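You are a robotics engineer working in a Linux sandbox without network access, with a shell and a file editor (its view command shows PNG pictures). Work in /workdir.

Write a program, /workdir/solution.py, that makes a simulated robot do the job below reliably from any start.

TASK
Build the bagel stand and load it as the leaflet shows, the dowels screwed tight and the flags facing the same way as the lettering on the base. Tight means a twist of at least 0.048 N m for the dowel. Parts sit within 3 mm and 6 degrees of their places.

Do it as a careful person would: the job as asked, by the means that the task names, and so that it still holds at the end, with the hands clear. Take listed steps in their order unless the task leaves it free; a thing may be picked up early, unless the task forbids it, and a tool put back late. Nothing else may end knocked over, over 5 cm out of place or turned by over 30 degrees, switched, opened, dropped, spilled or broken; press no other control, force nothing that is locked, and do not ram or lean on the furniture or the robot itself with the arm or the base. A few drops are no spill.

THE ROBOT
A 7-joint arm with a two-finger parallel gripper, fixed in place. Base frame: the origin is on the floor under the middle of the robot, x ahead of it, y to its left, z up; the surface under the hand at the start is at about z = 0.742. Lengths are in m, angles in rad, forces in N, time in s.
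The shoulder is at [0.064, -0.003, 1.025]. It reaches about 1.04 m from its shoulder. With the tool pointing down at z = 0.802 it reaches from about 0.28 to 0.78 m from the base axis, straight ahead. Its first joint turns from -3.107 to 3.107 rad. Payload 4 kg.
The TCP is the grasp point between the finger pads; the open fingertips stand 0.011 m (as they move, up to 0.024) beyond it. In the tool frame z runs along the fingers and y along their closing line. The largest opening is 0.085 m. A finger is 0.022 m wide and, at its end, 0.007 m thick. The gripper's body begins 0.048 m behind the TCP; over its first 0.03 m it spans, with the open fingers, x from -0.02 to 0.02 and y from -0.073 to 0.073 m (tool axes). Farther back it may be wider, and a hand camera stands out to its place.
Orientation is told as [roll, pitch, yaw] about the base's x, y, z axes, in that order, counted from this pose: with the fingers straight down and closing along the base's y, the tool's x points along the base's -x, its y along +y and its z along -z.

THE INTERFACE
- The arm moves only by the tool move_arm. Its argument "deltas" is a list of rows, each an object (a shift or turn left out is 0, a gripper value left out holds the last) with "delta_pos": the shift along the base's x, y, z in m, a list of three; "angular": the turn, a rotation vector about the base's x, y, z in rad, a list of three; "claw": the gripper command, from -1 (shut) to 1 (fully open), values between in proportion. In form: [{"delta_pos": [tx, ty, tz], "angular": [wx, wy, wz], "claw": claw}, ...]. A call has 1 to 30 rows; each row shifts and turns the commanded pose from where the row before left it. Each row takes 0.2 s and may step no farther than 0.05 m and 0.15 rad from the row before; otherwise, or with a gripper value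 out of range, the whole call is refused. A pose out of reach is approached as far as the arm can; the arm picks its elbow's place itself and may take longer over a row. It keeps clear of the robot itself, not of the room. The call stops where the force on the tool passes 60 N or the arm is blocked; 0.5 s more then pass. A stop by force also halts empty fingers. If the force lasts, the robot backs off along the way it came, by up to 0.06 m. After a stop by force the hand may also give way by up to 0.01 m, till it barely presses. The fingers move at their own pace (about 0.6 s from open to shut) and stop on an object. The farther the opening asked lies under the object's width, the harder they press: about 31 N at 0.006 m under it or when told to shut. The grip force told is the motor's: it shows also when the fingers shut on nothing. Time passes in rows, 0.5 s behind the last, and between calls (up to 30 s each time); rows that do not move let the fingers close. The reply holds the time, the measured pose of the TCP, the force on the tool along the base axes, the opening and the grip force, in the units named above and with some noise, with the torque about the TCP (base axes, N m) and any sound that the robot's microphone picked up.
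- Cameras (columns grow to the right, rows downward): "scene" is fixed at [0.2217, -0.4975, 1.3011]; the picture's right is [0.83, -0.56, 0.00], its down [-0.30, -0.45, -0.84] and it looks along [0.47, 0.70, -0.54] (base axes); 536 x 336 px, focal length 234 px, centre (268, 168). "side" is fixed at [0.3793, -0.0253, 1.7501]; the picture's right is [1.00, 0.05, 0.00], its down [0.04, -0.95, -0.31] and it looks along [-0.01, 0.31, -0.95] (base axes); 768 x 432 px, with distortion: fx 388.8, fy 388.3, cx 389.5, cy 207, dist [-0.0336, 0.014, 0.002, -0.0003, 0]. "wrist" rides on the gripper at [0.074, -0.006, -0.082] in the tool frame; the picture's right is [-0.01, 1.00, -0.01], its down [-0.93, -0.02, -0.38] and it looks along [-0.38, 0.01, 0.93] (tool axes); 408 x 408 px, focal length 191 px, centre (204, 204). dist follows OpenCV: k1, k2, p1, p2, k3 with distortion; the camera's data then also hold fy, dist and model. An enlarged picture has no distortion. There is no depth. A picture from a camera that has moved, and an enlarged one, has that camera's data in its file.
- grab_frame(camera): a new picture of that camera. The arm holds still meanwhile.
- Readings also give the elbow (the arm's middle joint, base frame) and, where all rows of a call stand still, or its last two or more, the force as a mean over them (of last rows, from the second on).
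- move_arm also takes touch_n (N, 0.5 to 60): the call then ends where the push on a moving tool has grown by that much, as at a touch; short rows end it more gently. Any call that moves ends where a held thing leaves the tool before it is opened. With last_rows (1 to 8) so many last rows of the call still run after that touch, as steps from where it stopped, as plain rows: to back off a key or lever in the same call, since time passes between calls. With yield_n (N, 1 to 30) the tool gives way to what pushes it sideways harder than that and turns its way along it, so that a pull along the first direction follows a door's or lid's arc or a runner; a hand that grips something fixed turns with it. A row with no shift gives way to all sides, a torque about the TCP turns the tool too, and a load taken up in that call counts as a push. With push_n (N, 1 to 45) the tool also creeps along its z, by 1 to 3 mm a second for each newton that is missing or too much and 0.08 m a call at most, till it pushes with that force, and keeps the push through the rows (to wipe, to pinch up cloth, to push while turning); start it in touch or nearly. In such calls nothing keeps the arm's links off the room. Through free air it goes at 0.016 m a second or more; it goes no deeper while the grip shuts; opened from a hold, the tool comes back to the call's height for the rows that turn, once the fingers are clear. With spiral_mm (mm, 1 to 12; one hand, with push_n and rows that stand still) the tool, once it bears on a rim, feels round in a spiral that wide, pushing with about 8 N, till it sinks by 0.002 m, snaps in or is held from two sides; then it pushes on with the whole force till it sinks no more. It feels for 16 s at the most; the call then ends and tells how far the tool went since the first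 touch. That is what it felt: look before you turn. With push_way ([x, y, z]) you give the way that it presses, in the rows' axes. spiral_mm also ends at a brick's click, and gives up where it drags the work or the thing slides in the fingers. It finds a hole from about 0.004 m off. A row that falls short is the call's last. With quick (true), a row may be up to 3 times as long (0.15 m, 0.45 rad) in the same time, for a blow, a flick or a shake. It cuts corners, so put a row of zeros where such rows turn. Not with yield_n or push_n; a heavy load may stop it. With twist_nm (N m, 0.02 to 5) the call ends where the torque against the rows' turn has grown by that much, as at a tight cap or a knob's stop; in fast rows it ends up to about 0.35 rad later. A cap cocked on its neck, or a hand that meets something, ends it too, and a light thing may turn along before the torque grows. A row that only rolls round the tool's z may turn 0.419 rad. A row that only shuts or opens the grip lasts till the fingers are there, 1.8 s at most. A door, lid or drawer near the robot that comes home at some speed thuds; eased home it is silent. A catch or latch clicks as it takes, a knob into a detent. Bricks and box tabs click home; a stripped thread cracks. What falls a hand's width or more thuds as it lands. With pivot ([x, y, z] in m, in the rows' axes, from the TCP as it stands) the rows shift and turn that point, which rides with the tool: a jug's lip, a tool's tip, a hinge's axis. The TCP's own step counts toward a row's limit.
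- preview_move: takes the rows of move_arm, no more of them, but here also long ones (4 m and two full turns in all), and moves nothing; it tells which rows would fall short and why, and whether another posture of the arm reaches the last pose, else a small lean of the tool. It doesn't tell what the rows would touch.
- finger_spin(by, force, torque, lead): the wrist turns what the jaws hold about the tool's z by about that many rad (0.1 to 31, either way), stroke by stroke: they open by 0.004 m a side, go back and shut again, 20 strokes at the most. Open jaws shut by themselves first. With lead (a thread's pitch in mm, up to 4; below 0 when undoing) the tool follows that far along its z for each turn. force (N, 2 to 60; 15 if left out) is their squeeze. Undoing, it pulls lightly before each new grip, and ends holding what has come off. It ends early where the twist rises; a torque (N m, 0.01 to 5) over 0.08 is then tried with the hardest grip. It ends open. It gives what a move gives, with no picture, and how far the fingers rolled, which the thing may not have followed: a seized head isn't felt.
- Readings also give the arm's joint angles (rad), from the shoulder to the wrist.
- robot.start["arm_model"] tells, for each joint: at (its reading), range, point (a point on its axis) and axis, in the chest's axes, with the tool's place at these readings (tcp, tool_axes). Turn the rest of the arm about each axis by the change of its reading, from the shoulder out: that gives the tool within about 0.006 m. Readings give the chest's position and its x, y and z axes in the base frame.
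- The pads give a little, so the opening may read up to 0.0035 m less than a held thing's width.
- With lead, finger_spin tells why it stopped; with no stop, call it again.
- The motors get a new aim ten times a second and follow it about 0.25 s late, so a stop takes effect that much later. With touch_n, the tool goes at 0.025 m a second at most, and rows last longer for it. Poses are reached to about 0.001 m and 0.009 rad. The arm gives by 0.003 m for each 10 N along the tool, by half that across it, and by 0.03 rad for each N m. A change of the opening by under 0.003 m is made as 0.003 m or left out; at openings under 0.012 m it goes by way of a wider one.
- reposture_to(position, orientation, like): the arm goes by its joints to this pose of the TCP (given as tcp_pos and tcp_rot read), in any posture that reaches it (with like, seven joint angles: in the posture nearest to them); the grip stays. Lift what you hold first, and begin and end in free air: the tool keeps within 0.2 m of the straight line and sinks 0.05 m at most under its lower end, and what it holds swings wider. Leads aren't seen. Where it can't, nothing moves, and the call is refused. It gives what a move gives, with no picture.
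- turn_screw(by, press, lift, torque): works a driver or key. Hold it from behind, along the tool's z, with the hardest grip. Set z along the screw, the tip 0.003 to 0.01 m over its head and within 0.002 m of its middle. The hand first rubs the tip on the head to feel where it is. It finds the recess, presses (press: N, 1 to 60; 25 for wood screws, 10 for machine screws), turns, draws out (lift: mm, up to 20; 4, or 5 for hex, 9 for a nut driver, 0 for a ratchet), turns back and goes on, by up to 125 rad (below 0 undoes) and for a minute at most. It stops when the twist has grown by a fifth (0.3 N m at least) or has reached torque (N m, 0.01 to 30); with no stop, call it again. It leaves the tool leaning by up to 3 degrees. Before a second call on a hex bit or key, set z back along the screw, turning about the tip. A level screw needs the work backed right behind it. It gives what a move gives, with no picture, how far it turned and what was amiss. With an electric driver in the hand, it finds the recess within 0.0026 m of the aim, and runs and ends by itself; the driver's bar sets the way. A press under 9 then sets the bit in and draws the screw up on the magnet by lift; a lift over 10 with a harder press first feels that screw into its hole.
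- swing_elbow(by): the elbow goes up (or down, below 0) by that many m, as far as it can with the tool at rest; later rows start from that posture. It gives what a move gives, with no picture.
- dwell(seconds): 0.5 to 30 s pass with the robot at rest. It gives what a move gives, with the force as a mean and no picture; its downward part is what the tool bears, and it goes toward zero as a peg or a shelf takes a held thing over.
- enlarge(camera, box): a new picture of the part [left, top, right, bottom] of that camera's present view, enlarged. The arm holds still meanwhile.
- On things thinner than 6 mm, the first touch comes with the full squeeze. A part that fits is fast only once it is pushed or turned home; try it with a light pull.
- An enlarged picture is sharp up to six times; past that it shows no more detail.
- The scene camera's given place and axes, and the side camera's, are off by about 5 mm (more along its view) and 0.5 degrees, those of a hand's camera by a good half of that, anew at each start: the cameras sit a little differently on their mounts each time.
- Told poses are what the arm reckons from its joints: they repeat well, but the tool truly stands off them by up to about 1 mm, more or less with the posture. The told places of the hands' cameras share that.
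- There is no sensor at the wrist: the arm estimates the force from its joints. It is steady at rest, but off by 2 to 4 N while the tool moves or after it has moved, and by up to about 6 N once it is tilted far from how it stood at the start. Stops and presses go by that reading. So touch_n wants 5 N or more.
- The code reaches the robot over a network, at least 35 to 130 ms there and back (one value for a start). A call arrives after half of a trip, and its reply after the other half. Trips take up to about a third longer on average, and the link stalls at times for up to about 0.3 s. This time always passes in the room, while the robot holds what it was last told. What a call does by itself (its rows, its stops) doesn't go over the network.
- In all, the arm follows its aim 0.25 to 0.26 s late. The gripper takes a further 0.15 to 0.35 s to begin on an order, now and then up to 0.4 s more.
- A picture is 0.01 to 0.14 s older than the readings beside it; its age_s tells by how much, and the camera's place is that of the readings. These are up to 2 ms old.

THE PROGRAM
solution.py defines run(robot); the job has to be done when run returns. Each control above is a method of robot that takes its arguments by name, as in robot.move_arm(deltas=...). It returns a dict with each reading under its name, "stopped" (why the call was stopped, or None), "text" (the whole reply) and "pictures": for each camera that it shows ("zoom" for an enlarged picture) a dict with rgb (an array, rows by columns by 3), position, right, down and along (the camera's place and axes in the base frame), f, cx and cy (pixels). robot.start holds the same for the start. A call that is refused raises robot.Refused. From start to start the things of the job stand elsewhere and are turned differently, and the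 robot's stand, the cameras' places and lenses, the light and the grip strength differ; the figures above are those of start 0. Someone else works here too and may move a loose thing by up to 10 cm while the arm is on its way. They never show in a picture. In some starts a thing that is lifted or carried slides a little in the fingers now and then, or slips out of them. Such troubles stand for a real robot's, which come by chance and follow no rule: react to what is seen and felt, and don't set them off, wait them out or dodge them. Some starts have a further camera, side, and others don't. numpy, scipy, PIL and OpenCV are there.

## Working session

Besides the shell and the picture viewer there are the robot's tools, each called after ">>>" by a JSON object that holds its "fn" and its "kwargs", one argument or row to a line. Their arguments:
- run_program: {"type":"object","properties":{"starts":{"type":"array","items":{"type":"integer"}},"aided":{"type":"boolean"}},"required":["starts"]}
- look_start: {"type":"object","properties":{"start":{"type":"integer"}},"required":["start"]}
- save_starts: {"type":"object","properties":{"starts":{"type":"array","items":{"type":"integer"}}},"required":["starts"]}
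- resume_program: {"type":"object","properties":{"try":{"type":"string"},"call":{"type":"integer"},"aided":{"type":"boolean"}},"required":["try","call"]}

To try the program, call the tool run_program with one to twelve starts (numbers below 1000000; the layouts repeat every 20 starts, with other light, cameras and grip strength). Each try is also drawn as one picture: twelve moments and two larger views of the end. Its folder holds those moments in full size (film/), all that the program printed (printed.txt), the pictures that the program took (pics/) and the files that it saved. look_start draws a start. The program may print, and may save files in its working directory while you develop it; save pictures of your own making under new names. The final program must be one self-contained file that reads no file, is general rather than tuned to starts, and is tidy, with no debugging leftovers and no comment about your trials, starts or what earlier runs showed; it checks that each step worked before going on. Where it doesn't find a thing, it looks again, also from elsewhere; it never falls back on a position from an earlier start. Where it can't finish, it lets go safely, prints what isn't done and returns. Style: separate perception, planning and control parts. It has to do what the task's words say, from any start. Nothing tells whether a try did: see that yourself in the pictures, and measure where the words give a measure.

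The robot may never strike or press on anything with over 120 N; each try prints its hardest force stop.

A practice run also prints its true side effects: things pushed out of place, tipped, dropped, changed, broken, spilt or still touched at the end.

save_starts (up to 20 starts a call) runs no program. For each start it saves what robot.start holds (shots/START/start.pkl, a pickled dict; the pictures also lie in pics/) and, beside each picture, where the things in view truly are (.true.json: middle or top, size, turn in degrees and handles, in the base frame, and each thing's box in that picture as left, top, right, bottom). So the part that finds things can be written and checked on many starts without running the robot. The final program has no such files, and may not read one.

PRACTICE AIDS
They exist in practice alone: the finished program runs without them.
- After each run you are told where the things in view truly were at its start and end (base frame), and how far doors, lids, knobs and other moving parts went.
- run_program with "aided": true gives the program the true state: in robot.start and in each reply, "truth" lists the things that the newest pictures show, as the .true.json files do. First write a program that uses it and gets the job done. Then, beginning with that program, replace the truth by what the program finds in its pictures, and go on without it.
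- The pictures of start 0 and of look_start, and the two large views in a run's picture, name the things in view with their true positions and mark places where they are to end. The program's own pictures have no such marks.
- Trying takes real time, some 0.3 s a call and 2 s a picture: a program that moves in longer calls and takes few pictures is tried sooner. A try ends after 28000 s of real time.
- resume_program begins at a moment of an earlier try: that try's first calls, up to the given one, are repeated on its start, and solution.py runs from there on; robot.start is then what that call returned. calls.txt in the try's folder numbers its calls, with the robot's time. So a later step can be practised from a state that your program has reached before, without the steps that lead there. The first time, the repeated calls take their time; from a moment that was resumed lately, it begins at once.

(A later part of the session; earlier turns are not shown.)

```bash
cd /workdir && cat src/3_*.py
```

```text
# ======================================================================== planning

TABLE_GUESS = 0.742
BAGEL_COUNTS = dict(golden=3, brown=2, lime=3)
LEAST_GAP, EASY_GAP, TRAVEL_GAP, TRAVEL_HEIGHT = 0.0012, 0.015, 0.025, 0.14
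FINGERTIP_GAP, APPROACH = 0.0022, 0.05
MOST_WRIST_USE = np.array([0.8, 0.93, 0.78])
DETOUR_COST = 0.25


@dataclass(frozen=True)
class Step:
    """A part to go on a post, with the nominal height of its origin over the base's top."""
    kind: str
    colour: str
    post: int
    height: float

    def __str__(self):
        return f"{self.colour} {self.kind} on the {('left', 'middle', 'right')[self.post]}"


def alike(part, others):
    """Those of the things or steps that are of the same kind and colour as this one."""
    return [other for other in others if (other.kind, other.colour) == (part.kind, part.colour)]


def job_stages(leaflet):
    """The leaflet's numbered stages in their order, each as steps whose order is free."""
    def stage(kind, colours, height, layer=0):
        return [Step(kind, colour, post, height) for post, colour in enumerate(colours)
                if layer < BAGEL_COUNTS.get(colour, 1)]

    layers = [stage("bagel", leaflet.bagels, COLLAR_HEIGHT + (layer + 0.5) * BAGEL_HEIGHT, layer)
              for layer in range(max(BAGEL_COUNTS.values()))]
    return [stage("dowel", ["beech"] * 3, POST_HEIGHT),
            stage("collar", ["white"] * 3, COLLAR_HEIGHT / 2), *layers,
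            stage("flag", leaflet.flags, POST_HEIGHT - SOCKET_DEPTH + SOCKET_HEIGHT)]


class Scene:
    """What is known to be on the table."""

    def __init__(self):
        self.table, self.scale, self.shapes, self.base = TABLE_GUESS, 1.0, kit_shapes(1.0), None
        self.board, self.cups, self.loose, self.work_area = [], [], [], []
        self.stages, self.done = [], []

    def set_base(self, pose, scale):
        self.table, self.scale = pose[2, 3] - BASE_HEIGHT * scale, scale
        self.shapes = kit_shapes(scale)
        self.base = Thing("base", "wood", self.shapes["base"], pose)
        self.work_area += list(self.base.points[:, :2])

    def seat(self, step):
        """The part of a step, where it belongs."""
        place = self.scale * np.array([(step.post - 1) * PITCH, 0, step.height])
        return Thing(step.kind, step.colour, self.shapes[step.kind],
                     self.base.pose @ pose_of(place), hidden_under=self.base.position[2] + 0.001)

    def post(self, number):
        return self.seat(Step("dowel", "beech", number, POST_HEIGHT))

    def entry(self, step):
        """Where a step's part first meets the stand: a dowel at a hole, others at a post's top."""
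        if step.kind == "dowel":
            return hole_places(self.base.pose, self.scale)[step.post]
        return self.post(step.post).position

    @property
    def fitted(self):
        return [self.seat(step) for step in self.done]

    @property
    def posts(self):
        return [thing for thing in self.fitted if thing.kind == "dowel"]

    @property
    def open_stages(self):
        """What is left of the stages, in their order."""
        stages = [[step for step in stage if step not in self.done] for stage in self.stages]
        return [stage for stage in stages if stage]

    def solids(self, but=None):
        things = [self.base] + self.fitted + self.loose if self.base else []
        return [block(4, 4, 0, self.table)] + self.board + self.cups + [
            solid for thing in things if thing is not but for solid in thing.solids]

    def missing(self, part):
        """How many parts like this one are not yet on the stand."""
        count = dict(dowel=3, collar=3).get(part.kind, BAGEL_COUNTS.get(part.colour, 1))
        return count - len(alike(part, self.done))

    def note(self, found):
        """Take in newly seen loose parts; they replace what was thought to be there."""
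        fixed = self.board + [solid for thing in [self.base] + self.fitted for solid in thing.solids]
        found = best_distinct([thing for thing in found
                               if all(solid.distance(thing.middle) > 0 for solid in fixed)])
        kept = [old for old in self.loose if not any(overlap(old, new) for new in found)]
        self.loose = []
        for thing in sorted(found + kept, key=lambda thing: -thing.match):
            if thing.match > SURE_MATCH or len(alike(thing, self.loose)) < self.missing(thing):
                self.loose.append(thing)
        self.work_area += [thing.position[:2] for thing in found if thing.match > SURE_MATCH]
        for dowel in (thing for thing in self.loose if thing.hidden_under and thing in found):
            foot = pose_of(np.append(apply(dowel.pose, dowel.shape.bottom * UP)[:2], self.table))
            cup = Shape([], [cylinder(CUP_RADIUS, 0, CUP_HEIGHT), cylinder(RACK_RADIUS, 0, 0.008)])
            self.cups = cup.solids_at(foot) + [
                old for old in self.cups if level_distance(old.pose, foot) > 0.02]


# ---- Ways to hold a part.

@dataclass
class Grip:
    """The tool's pose in a held part's frame, the part's width there, the opening to come with.

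    The hand may come askew, where the closing fingers turn the part into line.
    """
    hand: np.ndarray
    width: float
    opening: float
    penalty: float
    skew: float = 0.0

    def hand_at(self, part):
        return part.spun(self.skew).pose @ self.hand


def pinch(axes, height, width, depth, across=0.0):
    """The tool's pose that has a point on the part's axis at a depth behind the fingertips."""
    return pose_of(height * UP - axes @ [across, 0, finger_reach(width) - depth], axes)


def ring_grips(shape):
    """By the rim, clear of what it lies on. A leaning hand can follow it down the post."""
    width, room = 2 * shape.solids[0].half[0], shape.height / 2 - FINGERTIP_GAP
    for lean, penalty in ((0.65, 0), (0.8, 1.0), (0.3, 0.1), (0.0, 0.1)):
        across = (room / (np.sin(lean) + np.cos(lean)) - PAD_HALF_WIDTH) * min(1, lean / 0.5)
        depth = (room - (across + PAD_HALF_WIDTH) * np.sin(lean)) / np.cos(lean)
        hand = pinch(hand_axes(0, lean), 0, width, depth, across)
        yield Grip(hand, width, width + 0.014, penalty)
        yield Grip(hand, width, width + 0.008, penalty + 0.7)


def dowel_grips(shape):
    """Near the top. With little lean the camera sees the stud."""
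    width = 2 * shape.solids[0].half[0]
    for lean, penalty in ((0.25, 0), (0.0, 0.3), (0.42, 0.8), (0.6, 2.0), (0.8, 3.0)):
        yield Grip(pinch(hand_axes(0, lean), -0.016, width, 0.016), width, 0.032, penalty)


def flag_grips(shape):
    """By the plate's faces, or else by its ends."""
    length, thickness, height = 2 * shape.solids[1].half
    for lean, penalty in ((0.0, 0), (0.3, 0.1), (0.55, 0.4), (0.8, 1.0)):
        depth = 0.013 - 0.004 * lean
        by_faces = pinch(hand_axes(0, lean), 0.6 * height, thickness, depth)
        yield Grip(by_faces, thickness, 0.014, penalty + 0.7)
        for skew in (0, -0.3, 0.3, -0.6, 0.6):
            yield Grip(by_faces, thickness, 0.03, penalty + 2.5 * abs(skew), skew)
        for slant in (0, -0.25, 0.25):
            by_ends = pinch(hand_axes(np.pi / 2 + slant, lean), 0.45 * height, length, depth)
            yield Grip(by_ends, length, length + 0.018, penalty + 1.2 + 10 * abs(slant))
            yield Grip(by_ends, length, length + 0.008, penalty + 1.9 + 10 * abs(slant))


def grips_for(part):
    return dict(dowel=dowel_grips, flag=flag_grips).get(part.kind, ring_grips)(part.shape)


def look_alikes(part):
    """The part in the poses that its symmetry doesn't tell apart."""
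    return [part.spun(2 * angle) for angle in half_turn(2 if part.kind == "flag" else 24)]


def turned_like(seat, part):
    """The seat, spun as far as its symmetry allows toward the way that the part is turned."""
    spin = bearing(part.pose[:3, 0] @ seat.pose[:3, :3])
    return seat.spun(spin - wrap(spin, np.pi) if seat.kind == "flag" else spin)


def stand_off(seated, hand, entry):
    """The part's pose over and short of the point that it enters by, so that both are in view."""
    back, over = dict(dowel=(0.022, 0.015), flag=(0.036, 0.045)).get(seated.kind, (0.046, 0.015))
    heading = unit(np.cross(UP, hand[:3, 1]))
    return pose_of(entry - back * heading + (over - seated.shape.bottom) * UP, seated.pose[:3, :3])


@dataclass
class Delivery:
    """A held part in its seat, the hand's pose before it goes in, and from how high it's let go."""
    seated: Thing
    waiting: np.ndarray
    drop: float


# ---- The arm and its paths.

class Reach:
    """The arm's kinematics: what it can reach with its elbow up, and in which posture."""

    def __init__(self, start):
        model = start["arm_model"]
        chest = pose_of(start["chest position"], np.array(start["chest axes"]).T)
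        self.readings, self.ranges = np.array(model["at"]), np.array(model["range"])
        self.joints = joints = apply(chest, model["point"])
        self.joint_axes = np.array(model["axis"]) @ chest[:3, :3].T
        self.tool = chest @ pose_of(model["tcp"], np.array(model["tool_axes"]).T)
        self.shoulder = np.append(joints[0, :2], joints[1, 2])
        self.upper_arm, self.forearm = norm(joints[3] - joints[1]), norm(joints[5] - joints[3])
        self.hand_length = norm(self.tool[:3, 3] - joints[5])
        self.failed = []  # poses that the arm was sent to and didn't get to

    def azimuth(self, point):
        return bearing(point - self.shoulder)

    def spot(self, azimuth, radius, z):
        return np.append((self.shoulder + radius * toward(azimuth))[:2], z)

    def tool_pose(self, posture):
        pose = np.eye(4)
        for point, axis, angle in zip(self.joints, self.joint_axes, posture - self.readings):
            axes = turn(angle * axis)
            pose = pose @ pose_of(point - axes @ point, axes)
        return pose @ self.tool

    def wrist_and_elbow(self, pose):
        wrist = pose[:3, 3] - self.hand_length * pose[:3, 2]
        line = wrist - self.shoulder
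        span = min(norm(line), self.upper_arm + self.forearm)
        along = (span ** 2 + self.upper_arm ** 2 - self.forearm ** 2) / (2 * span)
        rise = np.sqrt(max(self.upper_arm ** 2 - along ** 2, 0))
        slope = np.arctan2(line[2], norm(line[:2]))
        upward = np.cos(slope) * UP - np.sin(slope) * toward(bearing(line))
        return wrist, self.shoulder + along * unit(line) + rise * upward

    def postures(self, pose):
        """Joint angles for a pose, with the wrist bent the one way and the other."""
        wrist, elbow = self.wrist_and_elbow(pose)
        first = self.azimuth(wrist)
        upper, fore = [np.pi / 2 - np.arctan2(link[2], link @ toward(first))
                       for link in (elbow - self.shoulder, wrist - elbow)]
        hand = (turn(first * UP) @ turn([0, fore, 0])).T @ pose[:3, :3]
        return [np.array([first, upper, 0, fore - upper, -bearing(way * hand[:, 2]),
                          way * np.arccos(np.clip(hand[2, 2], -1, 1)), bearing(way * hand[2])])
                for way in (1, -1)]

    def posture(self, pose, like=np.zeros(7)):
        return min(self.postures(pose), key=lambda option: norm((option - like)[[4, 6]]))

    def wrist_use(self, posture):
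        return np.max(np.abs(posture / self.ranges[:, 1])[4:] / MOST_WRIST_USE)

    def usable_postures(self, pose):
        usable = [posture for posture in self.postures(pose) if self.wrist_use(posture) <= 1]
        return usable or [self.posture(pose)]

    def detour(self, posture, pose):
        """How far the joints have to turn from a posture to a pose."""
        return min(np.abs(other - posture).max() for other in self.usable_postures(pose))

    def strain(self, pose):
        """0 for an easy pose, about 1 near a joint's end, infinite for one out of reach."""
        wrist = pose[:3, 3] - self.hand_length * pose[:3, 2] - self.shoulder
        stretch = norm(wrist) / (self.upper_arm + self.forearm)
        if not 0.39 < stretch < 0.988 or wrist @ toward(self.azimuth(pose[:3, 3])) < 0.17:
            return np.inf
        use = self.wrist_use(self.posture(pose))
        if use > 1:
            return np.inf
        failures = sum(norm((pose - other)[:3] * [1, 1, 1, 10]) < 0.6 for other in self.failed)
        return (use ** 4 + max(0, stretch - 0.95) / 0.05 + max(0, 0.46 - stretch) / 0.1
                + 4 * failures)


@dataclass
class Route:
    """A way through free air: straight up, by the joints through some postures, straight down."""
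    lifted: np.ndarray
    postures: list
    over: np.ndarray

    @property
    def length(self):
        """The joints' turn, with a radian more for each leg."""
        return np.sum(np.abs(np.diff(self.postures, axis=0)).max(axis=1) + 1)


def line_between(start, goal, step, turn_step):
    """Poses from just after the start to the goal, at most those steps apart."""
    shift, twist = (goal - start)[:3, 3], turn_vector(goal[:3, :3] @ start[:3, :3].T)
    count = int(np.ceil(max(norm(shift) / step, norm(twist) / turn_step, 1)))
    return [pose_of(start[:3, 3] + t * shift, turn(t * twist) @ start[:3, :3])
            for t in np.arange(1, count + 1) / count]


def postures_between(start, goal, step):
    """Postures from just after the start to the goal. The last joint takes longer steps."""
    count = int(np.ceil(max(*np.abs(goal - start) / step / [1, 1, 1, 1, 1, 1, 4], 1)))
    return np.linspace(start, goal, count + 1)[1:]


def lattice(box, spacing=0.008):
    """Points all over the surface of a sheared box that is given by its eight corners."""
    cube = box.reshape(2, 2, 2, 3)
    counts = [int(norm(np.diff(cube, axis=k), axis=-1).max() / spacing) + 2 for k in range(3)]
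    shares = corners(*[np.linspace(0, 1, count) for count in counts])
    shares = shares[np.any(shares % 1 == 0, axis=1)]
    weights = [np.column_stack([1 - share, share]) for share in shares.T]
    return np.einsum("na,nb,nc,abcd->nd", *weights, cube)


class Planner:
    """Weighs poses and paths of the hand against the arm's reach and the things around."""

    def __init__(self, scene, reach, mount):
        self.scene, self.reach, self.mount = scene, reach, mount
        camera = apply(mount, corners((-0.016, 0.016), (-0.016, 0.016), (-0.034, 0.002)))
        boxes = [PALM, camera, corners((-0.055, -0.032), (-0.018, 0.018), (-0.12, -0.079)),
                 corners((0.035, 0.07), (-0.006, 0.006), (-0.13, -0.108)),
                 corners((0.035, 0.08), (-0.047, 0.047), (-0.17, -0.14))]
        shell = np.vstack([*map(lattice, boxes), lathe((0.028, -0.1), (0.0375, -0.103))])
        wrist = np.outer(np.linspace(-0.135, -reach.hand_length, 10), UP)
        self._body = np.vstack([np.column_stack([shell, np.full(len(shell), 0.004)]),
                                np.column_stack([wrist, np.linspace(0.044, 0.062, 10)])])
        self._hands = {}

    def _hand(self, opening):
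        """The hand as balls: rows of x, y, z and radius."""
        key = round(opening, 3)
        if key not in self._hands:
            fingers = np.vstack([lattice(piece) for piece in finger_pieces(key)])
            margin = np.interp(finger_reach(key) - fingers[:, 2], [0.02, 0.05], [0, 0.003])
            self._hands[key] = np.vstack([np.column_stack([fingers, margin]), self._body])
        return self._hands[key]

    def gaps(self, pose, opening, solids, load=None):
        """The distance from the arm, the hand and its load to each solid, up to 0.05 m."""
        balls = self._hand(opening)
        wrist, elbow = self.reach.wrist_and_elbow(pose)
        carried = np.empty((0, 3)) if load is None else load.points[::3]
        points = np.vstack([apply(pose, balls[:, :3]), np.linspace(wrist, elbow, 8),
                            apply(pose, carried)])
        radii = np.concatenate([balls[:, 3], np.full(8, 0.06), np.zeros(len(carried))])
        gaps = np.full(len(solids), 0.05)
        for k, solid in enumerate(solids):
            near = norm(points - solid.pose[:3, 3], axis=1) - radii < norm(solid.half) + 0.05
            if near.any():
                gaps[k] = min(0.05, np.min(solid.distance(points[near]) - radii[near]))
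        return gaps

    def tightness(self, pose, opening, solids, rises=(0,)):
        """Grows as the hand comes near things or strays from the work area; infinite at a touch."""
        gaps = np.min([self.gaps(shifted(pose, rise * UP), opening, solids) for rise in rises], axis=0)
        if gaps.min() < LEAST_GAP:
            return np.inf
        points = apply(pose, self._hand(opening)[::4, :3])
        borders = ConvexHull(self.scene.work_area + [self.reach.shoulder[:2]]).equations
        outside = (points[:, :2] @ borders[:, :2].T + borders[:, 2]).max(axis=1)
        strayed = np.max(outside - 0.04 - 0.3 * (points[:, 2] - self.scene.table), initial=0)
        return 0.25 * np.sum(np.maximum(EASY_GAP / gaps - 1, 0)) + (strayed / 0.03) ** 2

    @staticmethod
    def cheapest(options, further_cost):
        """The least total cost and its choice, from (cost, choice) pairs and a dearer second cost."""
        best = np.inf, None
        for cost, choice in sorted(options, key=lambda option: option[0]):
            if cost >= best[0]:
                break
            best = min(best, (cost + further_cost(choice), choice), key=lambda option: option[0])
        return best

    def rank(self, part):
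        """Parts that are surely recognised and near come first; that frees the way to far ones."""
        return -min(part.match, SURE_MATCH), norm(part.position - self.reach.shoulder)

    def delivery(self, step, grip, posture=None):
        """The cost and the best way of bringing a part that is held like this to its seat."""
        seat, solids, options = self.scene.seat(step), self.scene.solids(), []
        entry = self.scene.entry(step)
        for seated in look_alikes(seat):
            hand = seated.pose @ grip.hand
            waiting = stand_off(seated, hand, entry) @ grip.hand
            cost = max(self.reach.strain(hand), self.reach.strain(waiting))
            if posture is not None:
                cost += DETOUR_COST * self.reach.detour(posture, waiting)
            options += [(cost + drop / 0.02, Delivery(seated, waiting, drop))
                        for drop in (np.arange(0, 0.1, 0.006) if seat.shape.bore else [0])]

        def tightness(option):
            hand = shifted(option.seated.pose, option.drop * UP) @ grip.hand
            return self.tightness(hand, grip.width + 0.01, solids)

        return self.cheapest(options, tightness)

    def grasp(self, part, step):
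        """The best grip for a step's part, with the part turned to suit it; None if there is none."""
        solids, options, deliveries = self.scene.solids(but=part), [], {}
        for turned, grip in itertools.product(look_alikes(part), grips_for(part)):
            hand = grip.hand_at(turned)
            strain = max(self.reach.strain(hand), self.reach.strain(shifted(hand, APPROACH * UP)))
            options.append((grip.penalty + strain, (turned, grip)))

        def further_cost(option):
            turned, grip = option
            rises, key = np.linspace(0, APPROACH, 3), grip.hand.tobytes()
            cost = self.tightness(grip.hand_at(turned), grip.opening, solids, rises)
            if cost < np.inf and key not in deliveries:
                deliveries[key] = self.delivery(step, grip)
            onward, delivery = deliveries.get(key, (np.inf, None))
            if delivery:
                posture = self.reach.posture(grip.hand_at(turned))
                onward += DETOUR_COST * self.reach.detour(posture, delivery.waiting)
            return cost + onward

        return self.cheapest(options, further_cost)[1]

    def raised(self, pose, z):
        """The pose lifted to a height, and drawn in or out as far as the arm needs for that."""
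        lifted = shifted(pose, max(z - pose[2, 3], 0) * UP)
        outward = toward(self.reach.azimuth(pose[:3, 3]))
        shifts = sorted(np.arange(-0.25, 0.1, 0.01), key=abs)
        options = (shifted(lifted, shift * outward) for shift in shifts)
        return next((option for option in options if self.reach.strain(option) < np.inf), lifted)

    def routes(self, start, posture, goal, z):
        """Ways to the goal at a height: directly, and with the hand hanging upright halfway."""
        reach = self.reach
        lifted, over = self.raised(start, z), self.raised(goal, z)
        first = posture if is_near(start, lifted, 0.003, 1) else reach.posture(lifted, posture)
        middle = (lifted + over)[:3, 3] / 2
        for final in reach.usable_postures(goal):
            last = reach.posture(over, final)
            halfway = pose_of(middle, hand_axes(reach.azimuth(middle) + (first + last)[6] / 2))
            yield Route(lifted, [first, last], over)
            yield Route(lifted, [first, reach.posture(self.raised(halfway, z)), last], over)

    def route(self, start, posture, goal, opening, load=None):
        """The lowest way to the goal that keeps clear of things, and neither dips nor strays."""
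        solids = self.scene.solids()
        ends = [self.gaps(pose, opening, solids, load) for pose in (start, goal)]
        wanted = np.minimum(np.minimum(*ends) - 0.002, TRAVEL_GAP)
        lowest = self.scene.table + np.clip(min(start[2, 3], goal[2, 3]) - self.scene.table,
                                            TRAVEL_HEIGHT, 0.22)

        def shortfall(route):
            swung = [self.reach.tool_pose(posture) for leg in itertools.pairwise(route.postures)
                     for posture in postures_between(*leg, 0.06)]
            places = np.array([route.lifted, *swung])[:, :3, 3]
            radii = norm((places - self.reach.shoulder)[:, :2], axis=1)
            astray = max(0, radii.max() - radii[[0, -1]].max() - 0.03,
                         lowest - 0.02 - places[:, 2].min(),
                         places[:, 2].max() - places[[0, -1], 2].max() - 0.06)
            poses = (line_between(start, route.lifted, 0.02, 1) + swung
                     + line_between(route.over, goal, 0.02, 1))
            gaps = np.min([self.gaps(pose, opening, solids, load) for pose in poses], axis=0)
            return 20 * astray + 200 * np.max(wanted - gaps, initial=0)

        return self.cheapest([(rise + 0.04 * route.length, route)
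                              for rise in np.arange(0, 0.25, 0.03)
                              for route in self.routes(start, posture, goal, lowest + rise)],
                             shortfall)[1]

    def camera_at(self, eye, heading, pitch):
        """The tool's pose that has the camera at eye, looking down and by pitch toward heading."""
        axes = hand_axes(heading, pitch + np.arcsin(-self.mount[0, 2]))
        return pose_of(eye - axes @ self.mount[:3, 3], axes)

    def viewpoint(self, target, slant, start, opening, distance=0.3, side_cost=lambda side: 0):
        """An easy pose, near the start, from which the camera sees some points past the fingers.

        It looks at about that slant from upright; side_cost weighs the bearings to look from.
        """
        solids, middle, options = self.scene.solids(), target.mean(axis=0), []
        for side, tilt in itertools.product(2 * half_turn(16), (slant, 0.6 * slant)):
            eye = middle + distance * (np.sin(tilt) * toward(side) + np.cos(tilt) * UP)
            sight = np.linspace(target, eye, 30)
            hidden = sum(np.mean((solid.distance(sight) < 0).any(axis=0))
                         for solid in solids if solid.distance(middle) > 0.003)
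            cost = side_cost(side) + 4 * hidden + 3 * (slant - tilt)
            for roll, pitch in itertools.product(np.linspace(-1.8, 1.8, 7), (-0.4, -0.1, 0.2, 0.5)):
                pose = self.camera_at(eye, self.reach.azimuth(eye) + roll, pitch)
                x, y, z = (middle - eye) @ pose[:3, :3] @ self.mount[:3, :3]
                if abs(x) < 0.5 * z and -0.6 * z < y < 0.05 * z:
                    change = pose - start
                    way = 2 * norm(change[:3, 3]) + 0.3 * norm(change[:3, :3])
                    options.append((cost + way + self.reach.strain(pose), pose))
        return self.cheapest(options, lambda pose: np.sum(
            0.05 / np.maximum(self.gaps(pose, opening, solids), 1e-9) - 1)
            + self.tightness(pose, opening, solids))[1]
```

```bash
cd /workdir && sed -n 1,300p src/4_*.py
```

```text
# ========================================================================= control

DOWN_AXES = np.diag([-1.0, 1.0, -1.0])
ATTEMPTS = 6
TIGHTENING_TORQUE = 0.07
SOFT_GRIP, LEAST_FIRM_GRIP = 0.8, 3.0
TOLERANCE = 0.003, np.radians(6)
SURVEY_SHIFTS = 0, 0.15, -0.15
# The hand's roll, lean and height over the base.
CALIBRATION_STATIONS = (2, 0, 0.18), (0, 0.5, 0.2), (-2, 0, 0.18), (-1, 0.3, 0.22), (1, 0.3, 0.22)


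class Setback(Exception):
    """A step went wrong in a way that another attempt may mend."""


class Arm:
    """Moves the arm and the gripper, and keeps their latest readings."""

    def __init__(self, robot, reach):
        self.robot, self.reach, self.state = robot, reach, robot.start

    @property
    def pose(self):
        axes = Rotation.from_euler("xyz", self.state["tcp_rot"]).as_matrix() @ DOWN_AXES
        return pose_of(self.state["tcp_pos"], axes)

    @property
    def opening(self):
        return self.state["opening"]

    @property
    def squeeze(self):
        return self.state["finger_force"]

    @property
    def posture(self):
        return np.array(self.state["joint angles"])

    def mean_squeeze(self, level):
        """The grip force, averaged till it is clear on which side of a level it lies."""
        readings = [self.squeeze]
        while len(readings) < 6 and abs(np.mean(readings) - level) * len(readings) < 0.65:
            self.state = self.robot.dwell(seconds=0.5)
            readings.append(self.squeeze)
        return np.mean(readings)

    def is_at(self, goal, distance, angle):
        return is_near(self.pose, goal, distance, angle)

    def follow(self, way, **options):
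        """Go through closely spaced poses. Tells whether nothing stopped the arm."""
        rows = [dict(delta_pos=(b - a)[:3, 3].tolist(),
                     angular=turn_vector(b[:3, :3] @ a[:3, :3].T).tolist())
                for a, b in itertools.pairwise([self.pose, *way, way[-1]])]
        for first in range(0, len(rows), 30):
            self.state = self.robot.move_arm(deltas=rows[first:first + 30], **options)
            if self.state["stopped"]:
                return False
        return True

    def slide(self, goal, step=0.02, **options):
        return self.follow(line_between(self.pose, goal, step, 0.1), **options)

    def take_posture(self, posture):
        """Go there by the joints or, where that is refused, along the same way in rows."""
        pose = self.reach.tool_pose(posture)
        angles = Rotation.from_matrix(pose[:3, :3] @ DOWN_AXES).as_euler("xyz")
        try:
            self.state = self.robot.reposture_to(
                position=pose[:3, 3].tolist(), orientation=angles.tolist(), like=posture.tolist())
        except self.robot.Refused:
            way = map(self.reach.tool_pose, postures_between(self.posture, posture, 0.06))
            return self.follow([step for leg in itertools.pairwise([self.pose, *way])
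                                for step in line_between(*leg, 0.03, 0.1)])
        return not self.state["stopped"]

    def swing(self, postures):
        return all(self.take_posture(posture)
                   for leg in itertools.pairwise([self.posture, *postures])
                   for posture in postures_between(*leg, 1.2))

    def travel(self, route, goal):
        return ((self.is_at(route.lifted, 0.003, 1) or self.slide(route.lifted, 0.03))
                and self.swing(route.postures[1:])
                and (self.is_at(goal, 0.003, 0.02) or self.slide(goal, 0.03)))

    def rise(self, height, step=0.02):
        return self.slide(shifted(self.pose, height * UP), step)

    def settle(self, goal):
        """Take out what is left of the error after a move through free air."""
        for _ in range(2):
            if not self.is_at(goal, 0.0005, 0.005):
                self.slide(goal)

    def set_opening(self, width):
        claw = float(np.clip(2 * width / MAX_OPENING - 1, -1, 1))
        self.state = self.robot.move_arm(deltas=[dict(claw=claw)] * 2)
        if self.state["stopped"]:
            self.state = self.robot.move_arm(deltas=[dict(claw=claw)] * 2)

    def screw_in(self):
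        """Spin what stands between the fingers. Tells whether it took the tightening torque."""
        self.state = self.robot.finger_spin(by=28, force=15, torque=TIGHTENING_TORQUE,
                                            lead=THREAD_LEAD_MM)
        return "torque asked" in (self.state["stopped"] or "")


class Camera:
    """Takes enlarged pictures with the hand's camera and returns them as views."""

    def __init__(self, robot, arm):
        self.robot, self.arm = robot, arm
        picture = robot.grab_frame(camera="wrist")["pictures"]["wrist"]
        self.mount = inverse(arm.pose) @ told_pose(picture)
        self.f, self.size = picture["f"], min(picture["rgb"].shape[:2])
        self.centre = np.array([picture["cx"], picture["cy"]])
        self.mount_error, self.cast = np.eye(4), None

    def _enlarge(self, left, top, side):
        box = [int(left), int(top), int(left) + int(side), int(top) + int(side)]
        picture = self.robot.enlarge(camera="wrist", box=box)["pictures"]["zoom"]
        hand = [apply(self.arm.pose, piece) for piece in finger_pieces(self.arm.opening) + [PALM]]
        cast = paper_colour(picture["rgb"]) if self.cast is None else self.cast
        return View(picture, self.mount_error, cast, hand)

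    def wide(self):
        """Two views that cover what the camera sees beyond the fingers."""
        side = int(0.68 * self.size)
        return [self._enlarge(left, 0, side) for left in (0, self.size - side)]

    def close_up(self, points, margin):
        """A view that just holds these points and a margin round them."""
        local = apply(inverse(self.arm.pose @ self.mount @ self.mount_error), points).reshape(-1, 3)
        depth = np.maximum(local[:, 2:], 0.02)
        low, high = [np.clip(self.centre + self.f * pick((local[:, :2] + side) / depth, axis=0),
                             0, self.size) for pick, side in ((np.min, -margin), (np.max, margin))]
        side = np.clip(np.max(high - low), self.size / 6, 0.9 * self.size)
        return self._enlarge(*np.clip((low + high - side) / 2, 0, self.size - side), side)


class Pilot:
    """Takes the hand and its camera from place to place, clear of what is on the table."""

    def __init__(self, robot):
        self.scene, self.reach = Scene(), Reach(robot.start)
        self.arm = Arm(robot, self.reach)
        self.camera = Camera(robot, self.arm)
        self.planner = Planner(self.scene, self.reach, self.camera.mount)

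    def go(self, goal, load=None):
        """Travel through free air; a load is given in the tool frame."""
        arm = self.arm
        if not arm.travel(self.planner.route(arm.pose, arm.posture, goal, arm.opening, load), goal):
            raise Setback(f"the arm stopped on its way ({arm.state['stopped']})")
        if not arm.is_at(goal, 0.004, 0.03):
            self.reach.failed.append(goal)
            raise Setback("a pose is out of reach")

    def look_at(self, points, margin, slant, **options):
        """Go where the camera sees these points well, and take a view of them."""
        pose = self.planner.viewpoint(points[::len(points) // 24 + 1], slant, self.arm.pose,
                                      self.arm.opening, **options)
        if pose is None:
            raise Setback("there is no place to look from")
        self.go(pose)
        return self.camera.close_up(points, margin)

    def look_twice(self, points, margin, slant):
        """Two views from directions well apart."""
        first = self.look_at(points, margin, slant)
        used = bearing(first.eye - points.mean(axis=0))
        return [first, self.look_at(points, margin, slant,
                                    side_cost=lambda side: 3 * abs(abs(wrap(side - used)) - 1.7))]

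    def hover(self, azimuth, far=False):
        """Go high over the near or the far part of the table."""
        radius, height, pitch = (0.68, 0.42, 0.1) if far else (0.55, 0.46, -0.25)
        eye = self.reach.spot(azimuth, radius, self.scene.table + height)
        self.go(self.planner.camera_at(eye, azimuth, pitch))


class Scout:
    """Looks for things, and keeps the scene up to date with what it sees."""

    def __init__(self, pilot):
        self.pilot, self.scene, self.reach = pilot, pilot.scene, pilot.reach
        self.camera, self.planner = pilot.camera, pilot.planner
        self.ahead = self.reach.azimuth(pilot.arm.pose[:3, 3])

    def sight_holes(self, base_pose, scale, doubt):
        sightings = []
        for number, hole in enumerate(hole_places(base_pose, scale)):
            view = self.camera.close_up(hole, doubt + 0.008)
            pixel = find_insert(view, hole, doubt)
            if pixel is not None:
                sightings.append((view, number, pixel))
        return sightings

    def search_base(self):
        """A rough pose of the bare base and sightings of its three holes."""
        for offset in (0, -0.6, 0.6, -0.3, 0.3, -1.0, 1.0):
            self.pilot.hover(self.ahead + offset)
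            views = self.camera.wide()
            for guess in base_candidates(views, views[0].eye, TABLE_GUESS, base_shape(), 0.55):
                sightings = self.sight_holes(guess.pose, 1.0, 0.028)
                if len(sightings) == 3:
                    return guess.pose, sightings
        raise Setback("the base is nowhere to be seen")

    def measure_base(self):
        """Locate the base and calibrate the camera, by the holes as seen from several sides."""
        guess, sightings = self.search_base()
        pose, scale, _, _ = calibrate(sightings, guess)
        azimuth = self.reach.azimuth(pose[:3, 3])
        for count, (roll, lean, height) in enumerate(CALIBRATION_STATIONS, 1):
            over = pose[:3, 3] + height * UP - 0.08 * lean * toward(azimuth + roll)
            self.pilot.go(pose_of(over, hand_axes(azimuth + roll, lean)))
            sightings += self.sight_holes(pose, scale, 0.018)
            pose, scale, mount_error, miss = calibrate(sightings, guess)
            if miss > 0.0015:
                raise Setback("the views of the base's holes disagree")
            self.camera.mount_error = mount_error
            if count >= 3 and len(sightings) >= 14 - count:
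                self.scene.set_base(pose, scale)
                self.ahead = azimuth
                return
        raise Setback("the base's holes are seen too seldom")

    def track_base(self, views):
        """Make sure that the stand is where it was, or else locate it anew."""
        scene, known = self.scene, self.scene.base
        seen = refine(known, [view.without(scene.fitted) for view in views], BASE_SLACK)
        if seen.match > FAIR_MATCH and np.abs(seen.points - known.points).max() < 0.004:
            return
        guesses = base_candidates(views, known.position, scene.table, known.shape, 0.25)
        seen = max([seen] + [refine(guess, views, BASE_SLACK) for guess in guesses],
                   key=lambda base: base.match - level_distance(base.pose, known.pose))
        seen = fit(seen, self.pilot.look_twice(seen.points, 0.02, 0.3), BASE_SLACK / 2)
        if seen.match < 0.35:
            raise Setback("the stand is nowhere to be seen")
        reversed_ends = seen.pose[:3, 0] @ known.pose[:3, 0] < 0
        scene.set_base(seen.spun(np.pi * reversed_ends).pose, scene.scale)

    def find_parts(self, views, middle, radius):
        """Bring the scene's loose parts round a point into line with these views."""
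        scene = self.scene
        views = [view.without(scene.fitted) for view in views]
        scene.loose = [old for old in scene.loose if not is_gone(old, views)]
        chart = TableMap(views, middle, radius)
        scene.note([thing for part in kit_parts(scene.shapes)
                    if scene.missing(part) and (part.kind != "dowel" or len(views) > 1)
                    for thing in find_standing(chart, part, scene.table)])

    def survey(self, shift=0.0):
        """Look over the whole table and note the loose parts anew. Returns the views."""
        views = []
        for offset, far in ((-0.55, False), (-0.3, True), (0.3, True), (0.55, False), (0, False)):
            self.pilot.hover(self.ahead + shift + offset, far)
            views += self.camera.wide()
        if self.camera.cast is None:
            self.camera.cast = np.median([view.cast for view in views], axis=0)
            for view in views:
                view.cast = self.camera.cast
        self.track_base(views)
        self.scene.loose = []
        self.find_parts(views, self.scene.base.position, 0.6)
        return views

    def read_leaflet(self):
        for shift in SURVEY_SHIFTS:
            readings = [leaflet for view in self.survey(shift)
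                        for leaflet in read_leaflets(view, self.scene.table)]
            if readings:
                leaflet = max(readings, key=lambda leaflet: leaflet.match)
                self.scene.board, self.scene.stages = leaflet.board, job_stages(leaflet)
                return
        raise Setback("the leaflet is nowhere to be seen")

    def find_front(self):
        """Turn the base's frame so that the lettered side is its front."""
        base, scores = self.scene.base, {}
        for side in (1, -1):
            face, outward = side_face(base, side), bearing(side * base.pose[:3, 1])
            view = self.pilot.look_at(face[::23, ::20].reshape(-1, 3), 0.012, 0.55, distance=0.36,
                                      side_cost=lambda side: 4 * abs(wrap(side - outward)))
            scores[side] = lettering_score(view, face)
        if scores[1] > scores[-1]:
            self.scene.base = base.spun(np.pi)

    def choose(self, steps):
        """One of these steps, a part for it that was freshly looked at, and its grip."""
        scene = self.scene
        needed = {part: step for step in reversed(steps) for part in alike(step, scene.loose)}
        for known, step in sorted(needed.items(), key=lambda pair: self.planner.rank(pair[0])):
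            if known.kind == "dowel":
                views = self.pilot.look_twice(known.points, 0.05, 0.6)
```

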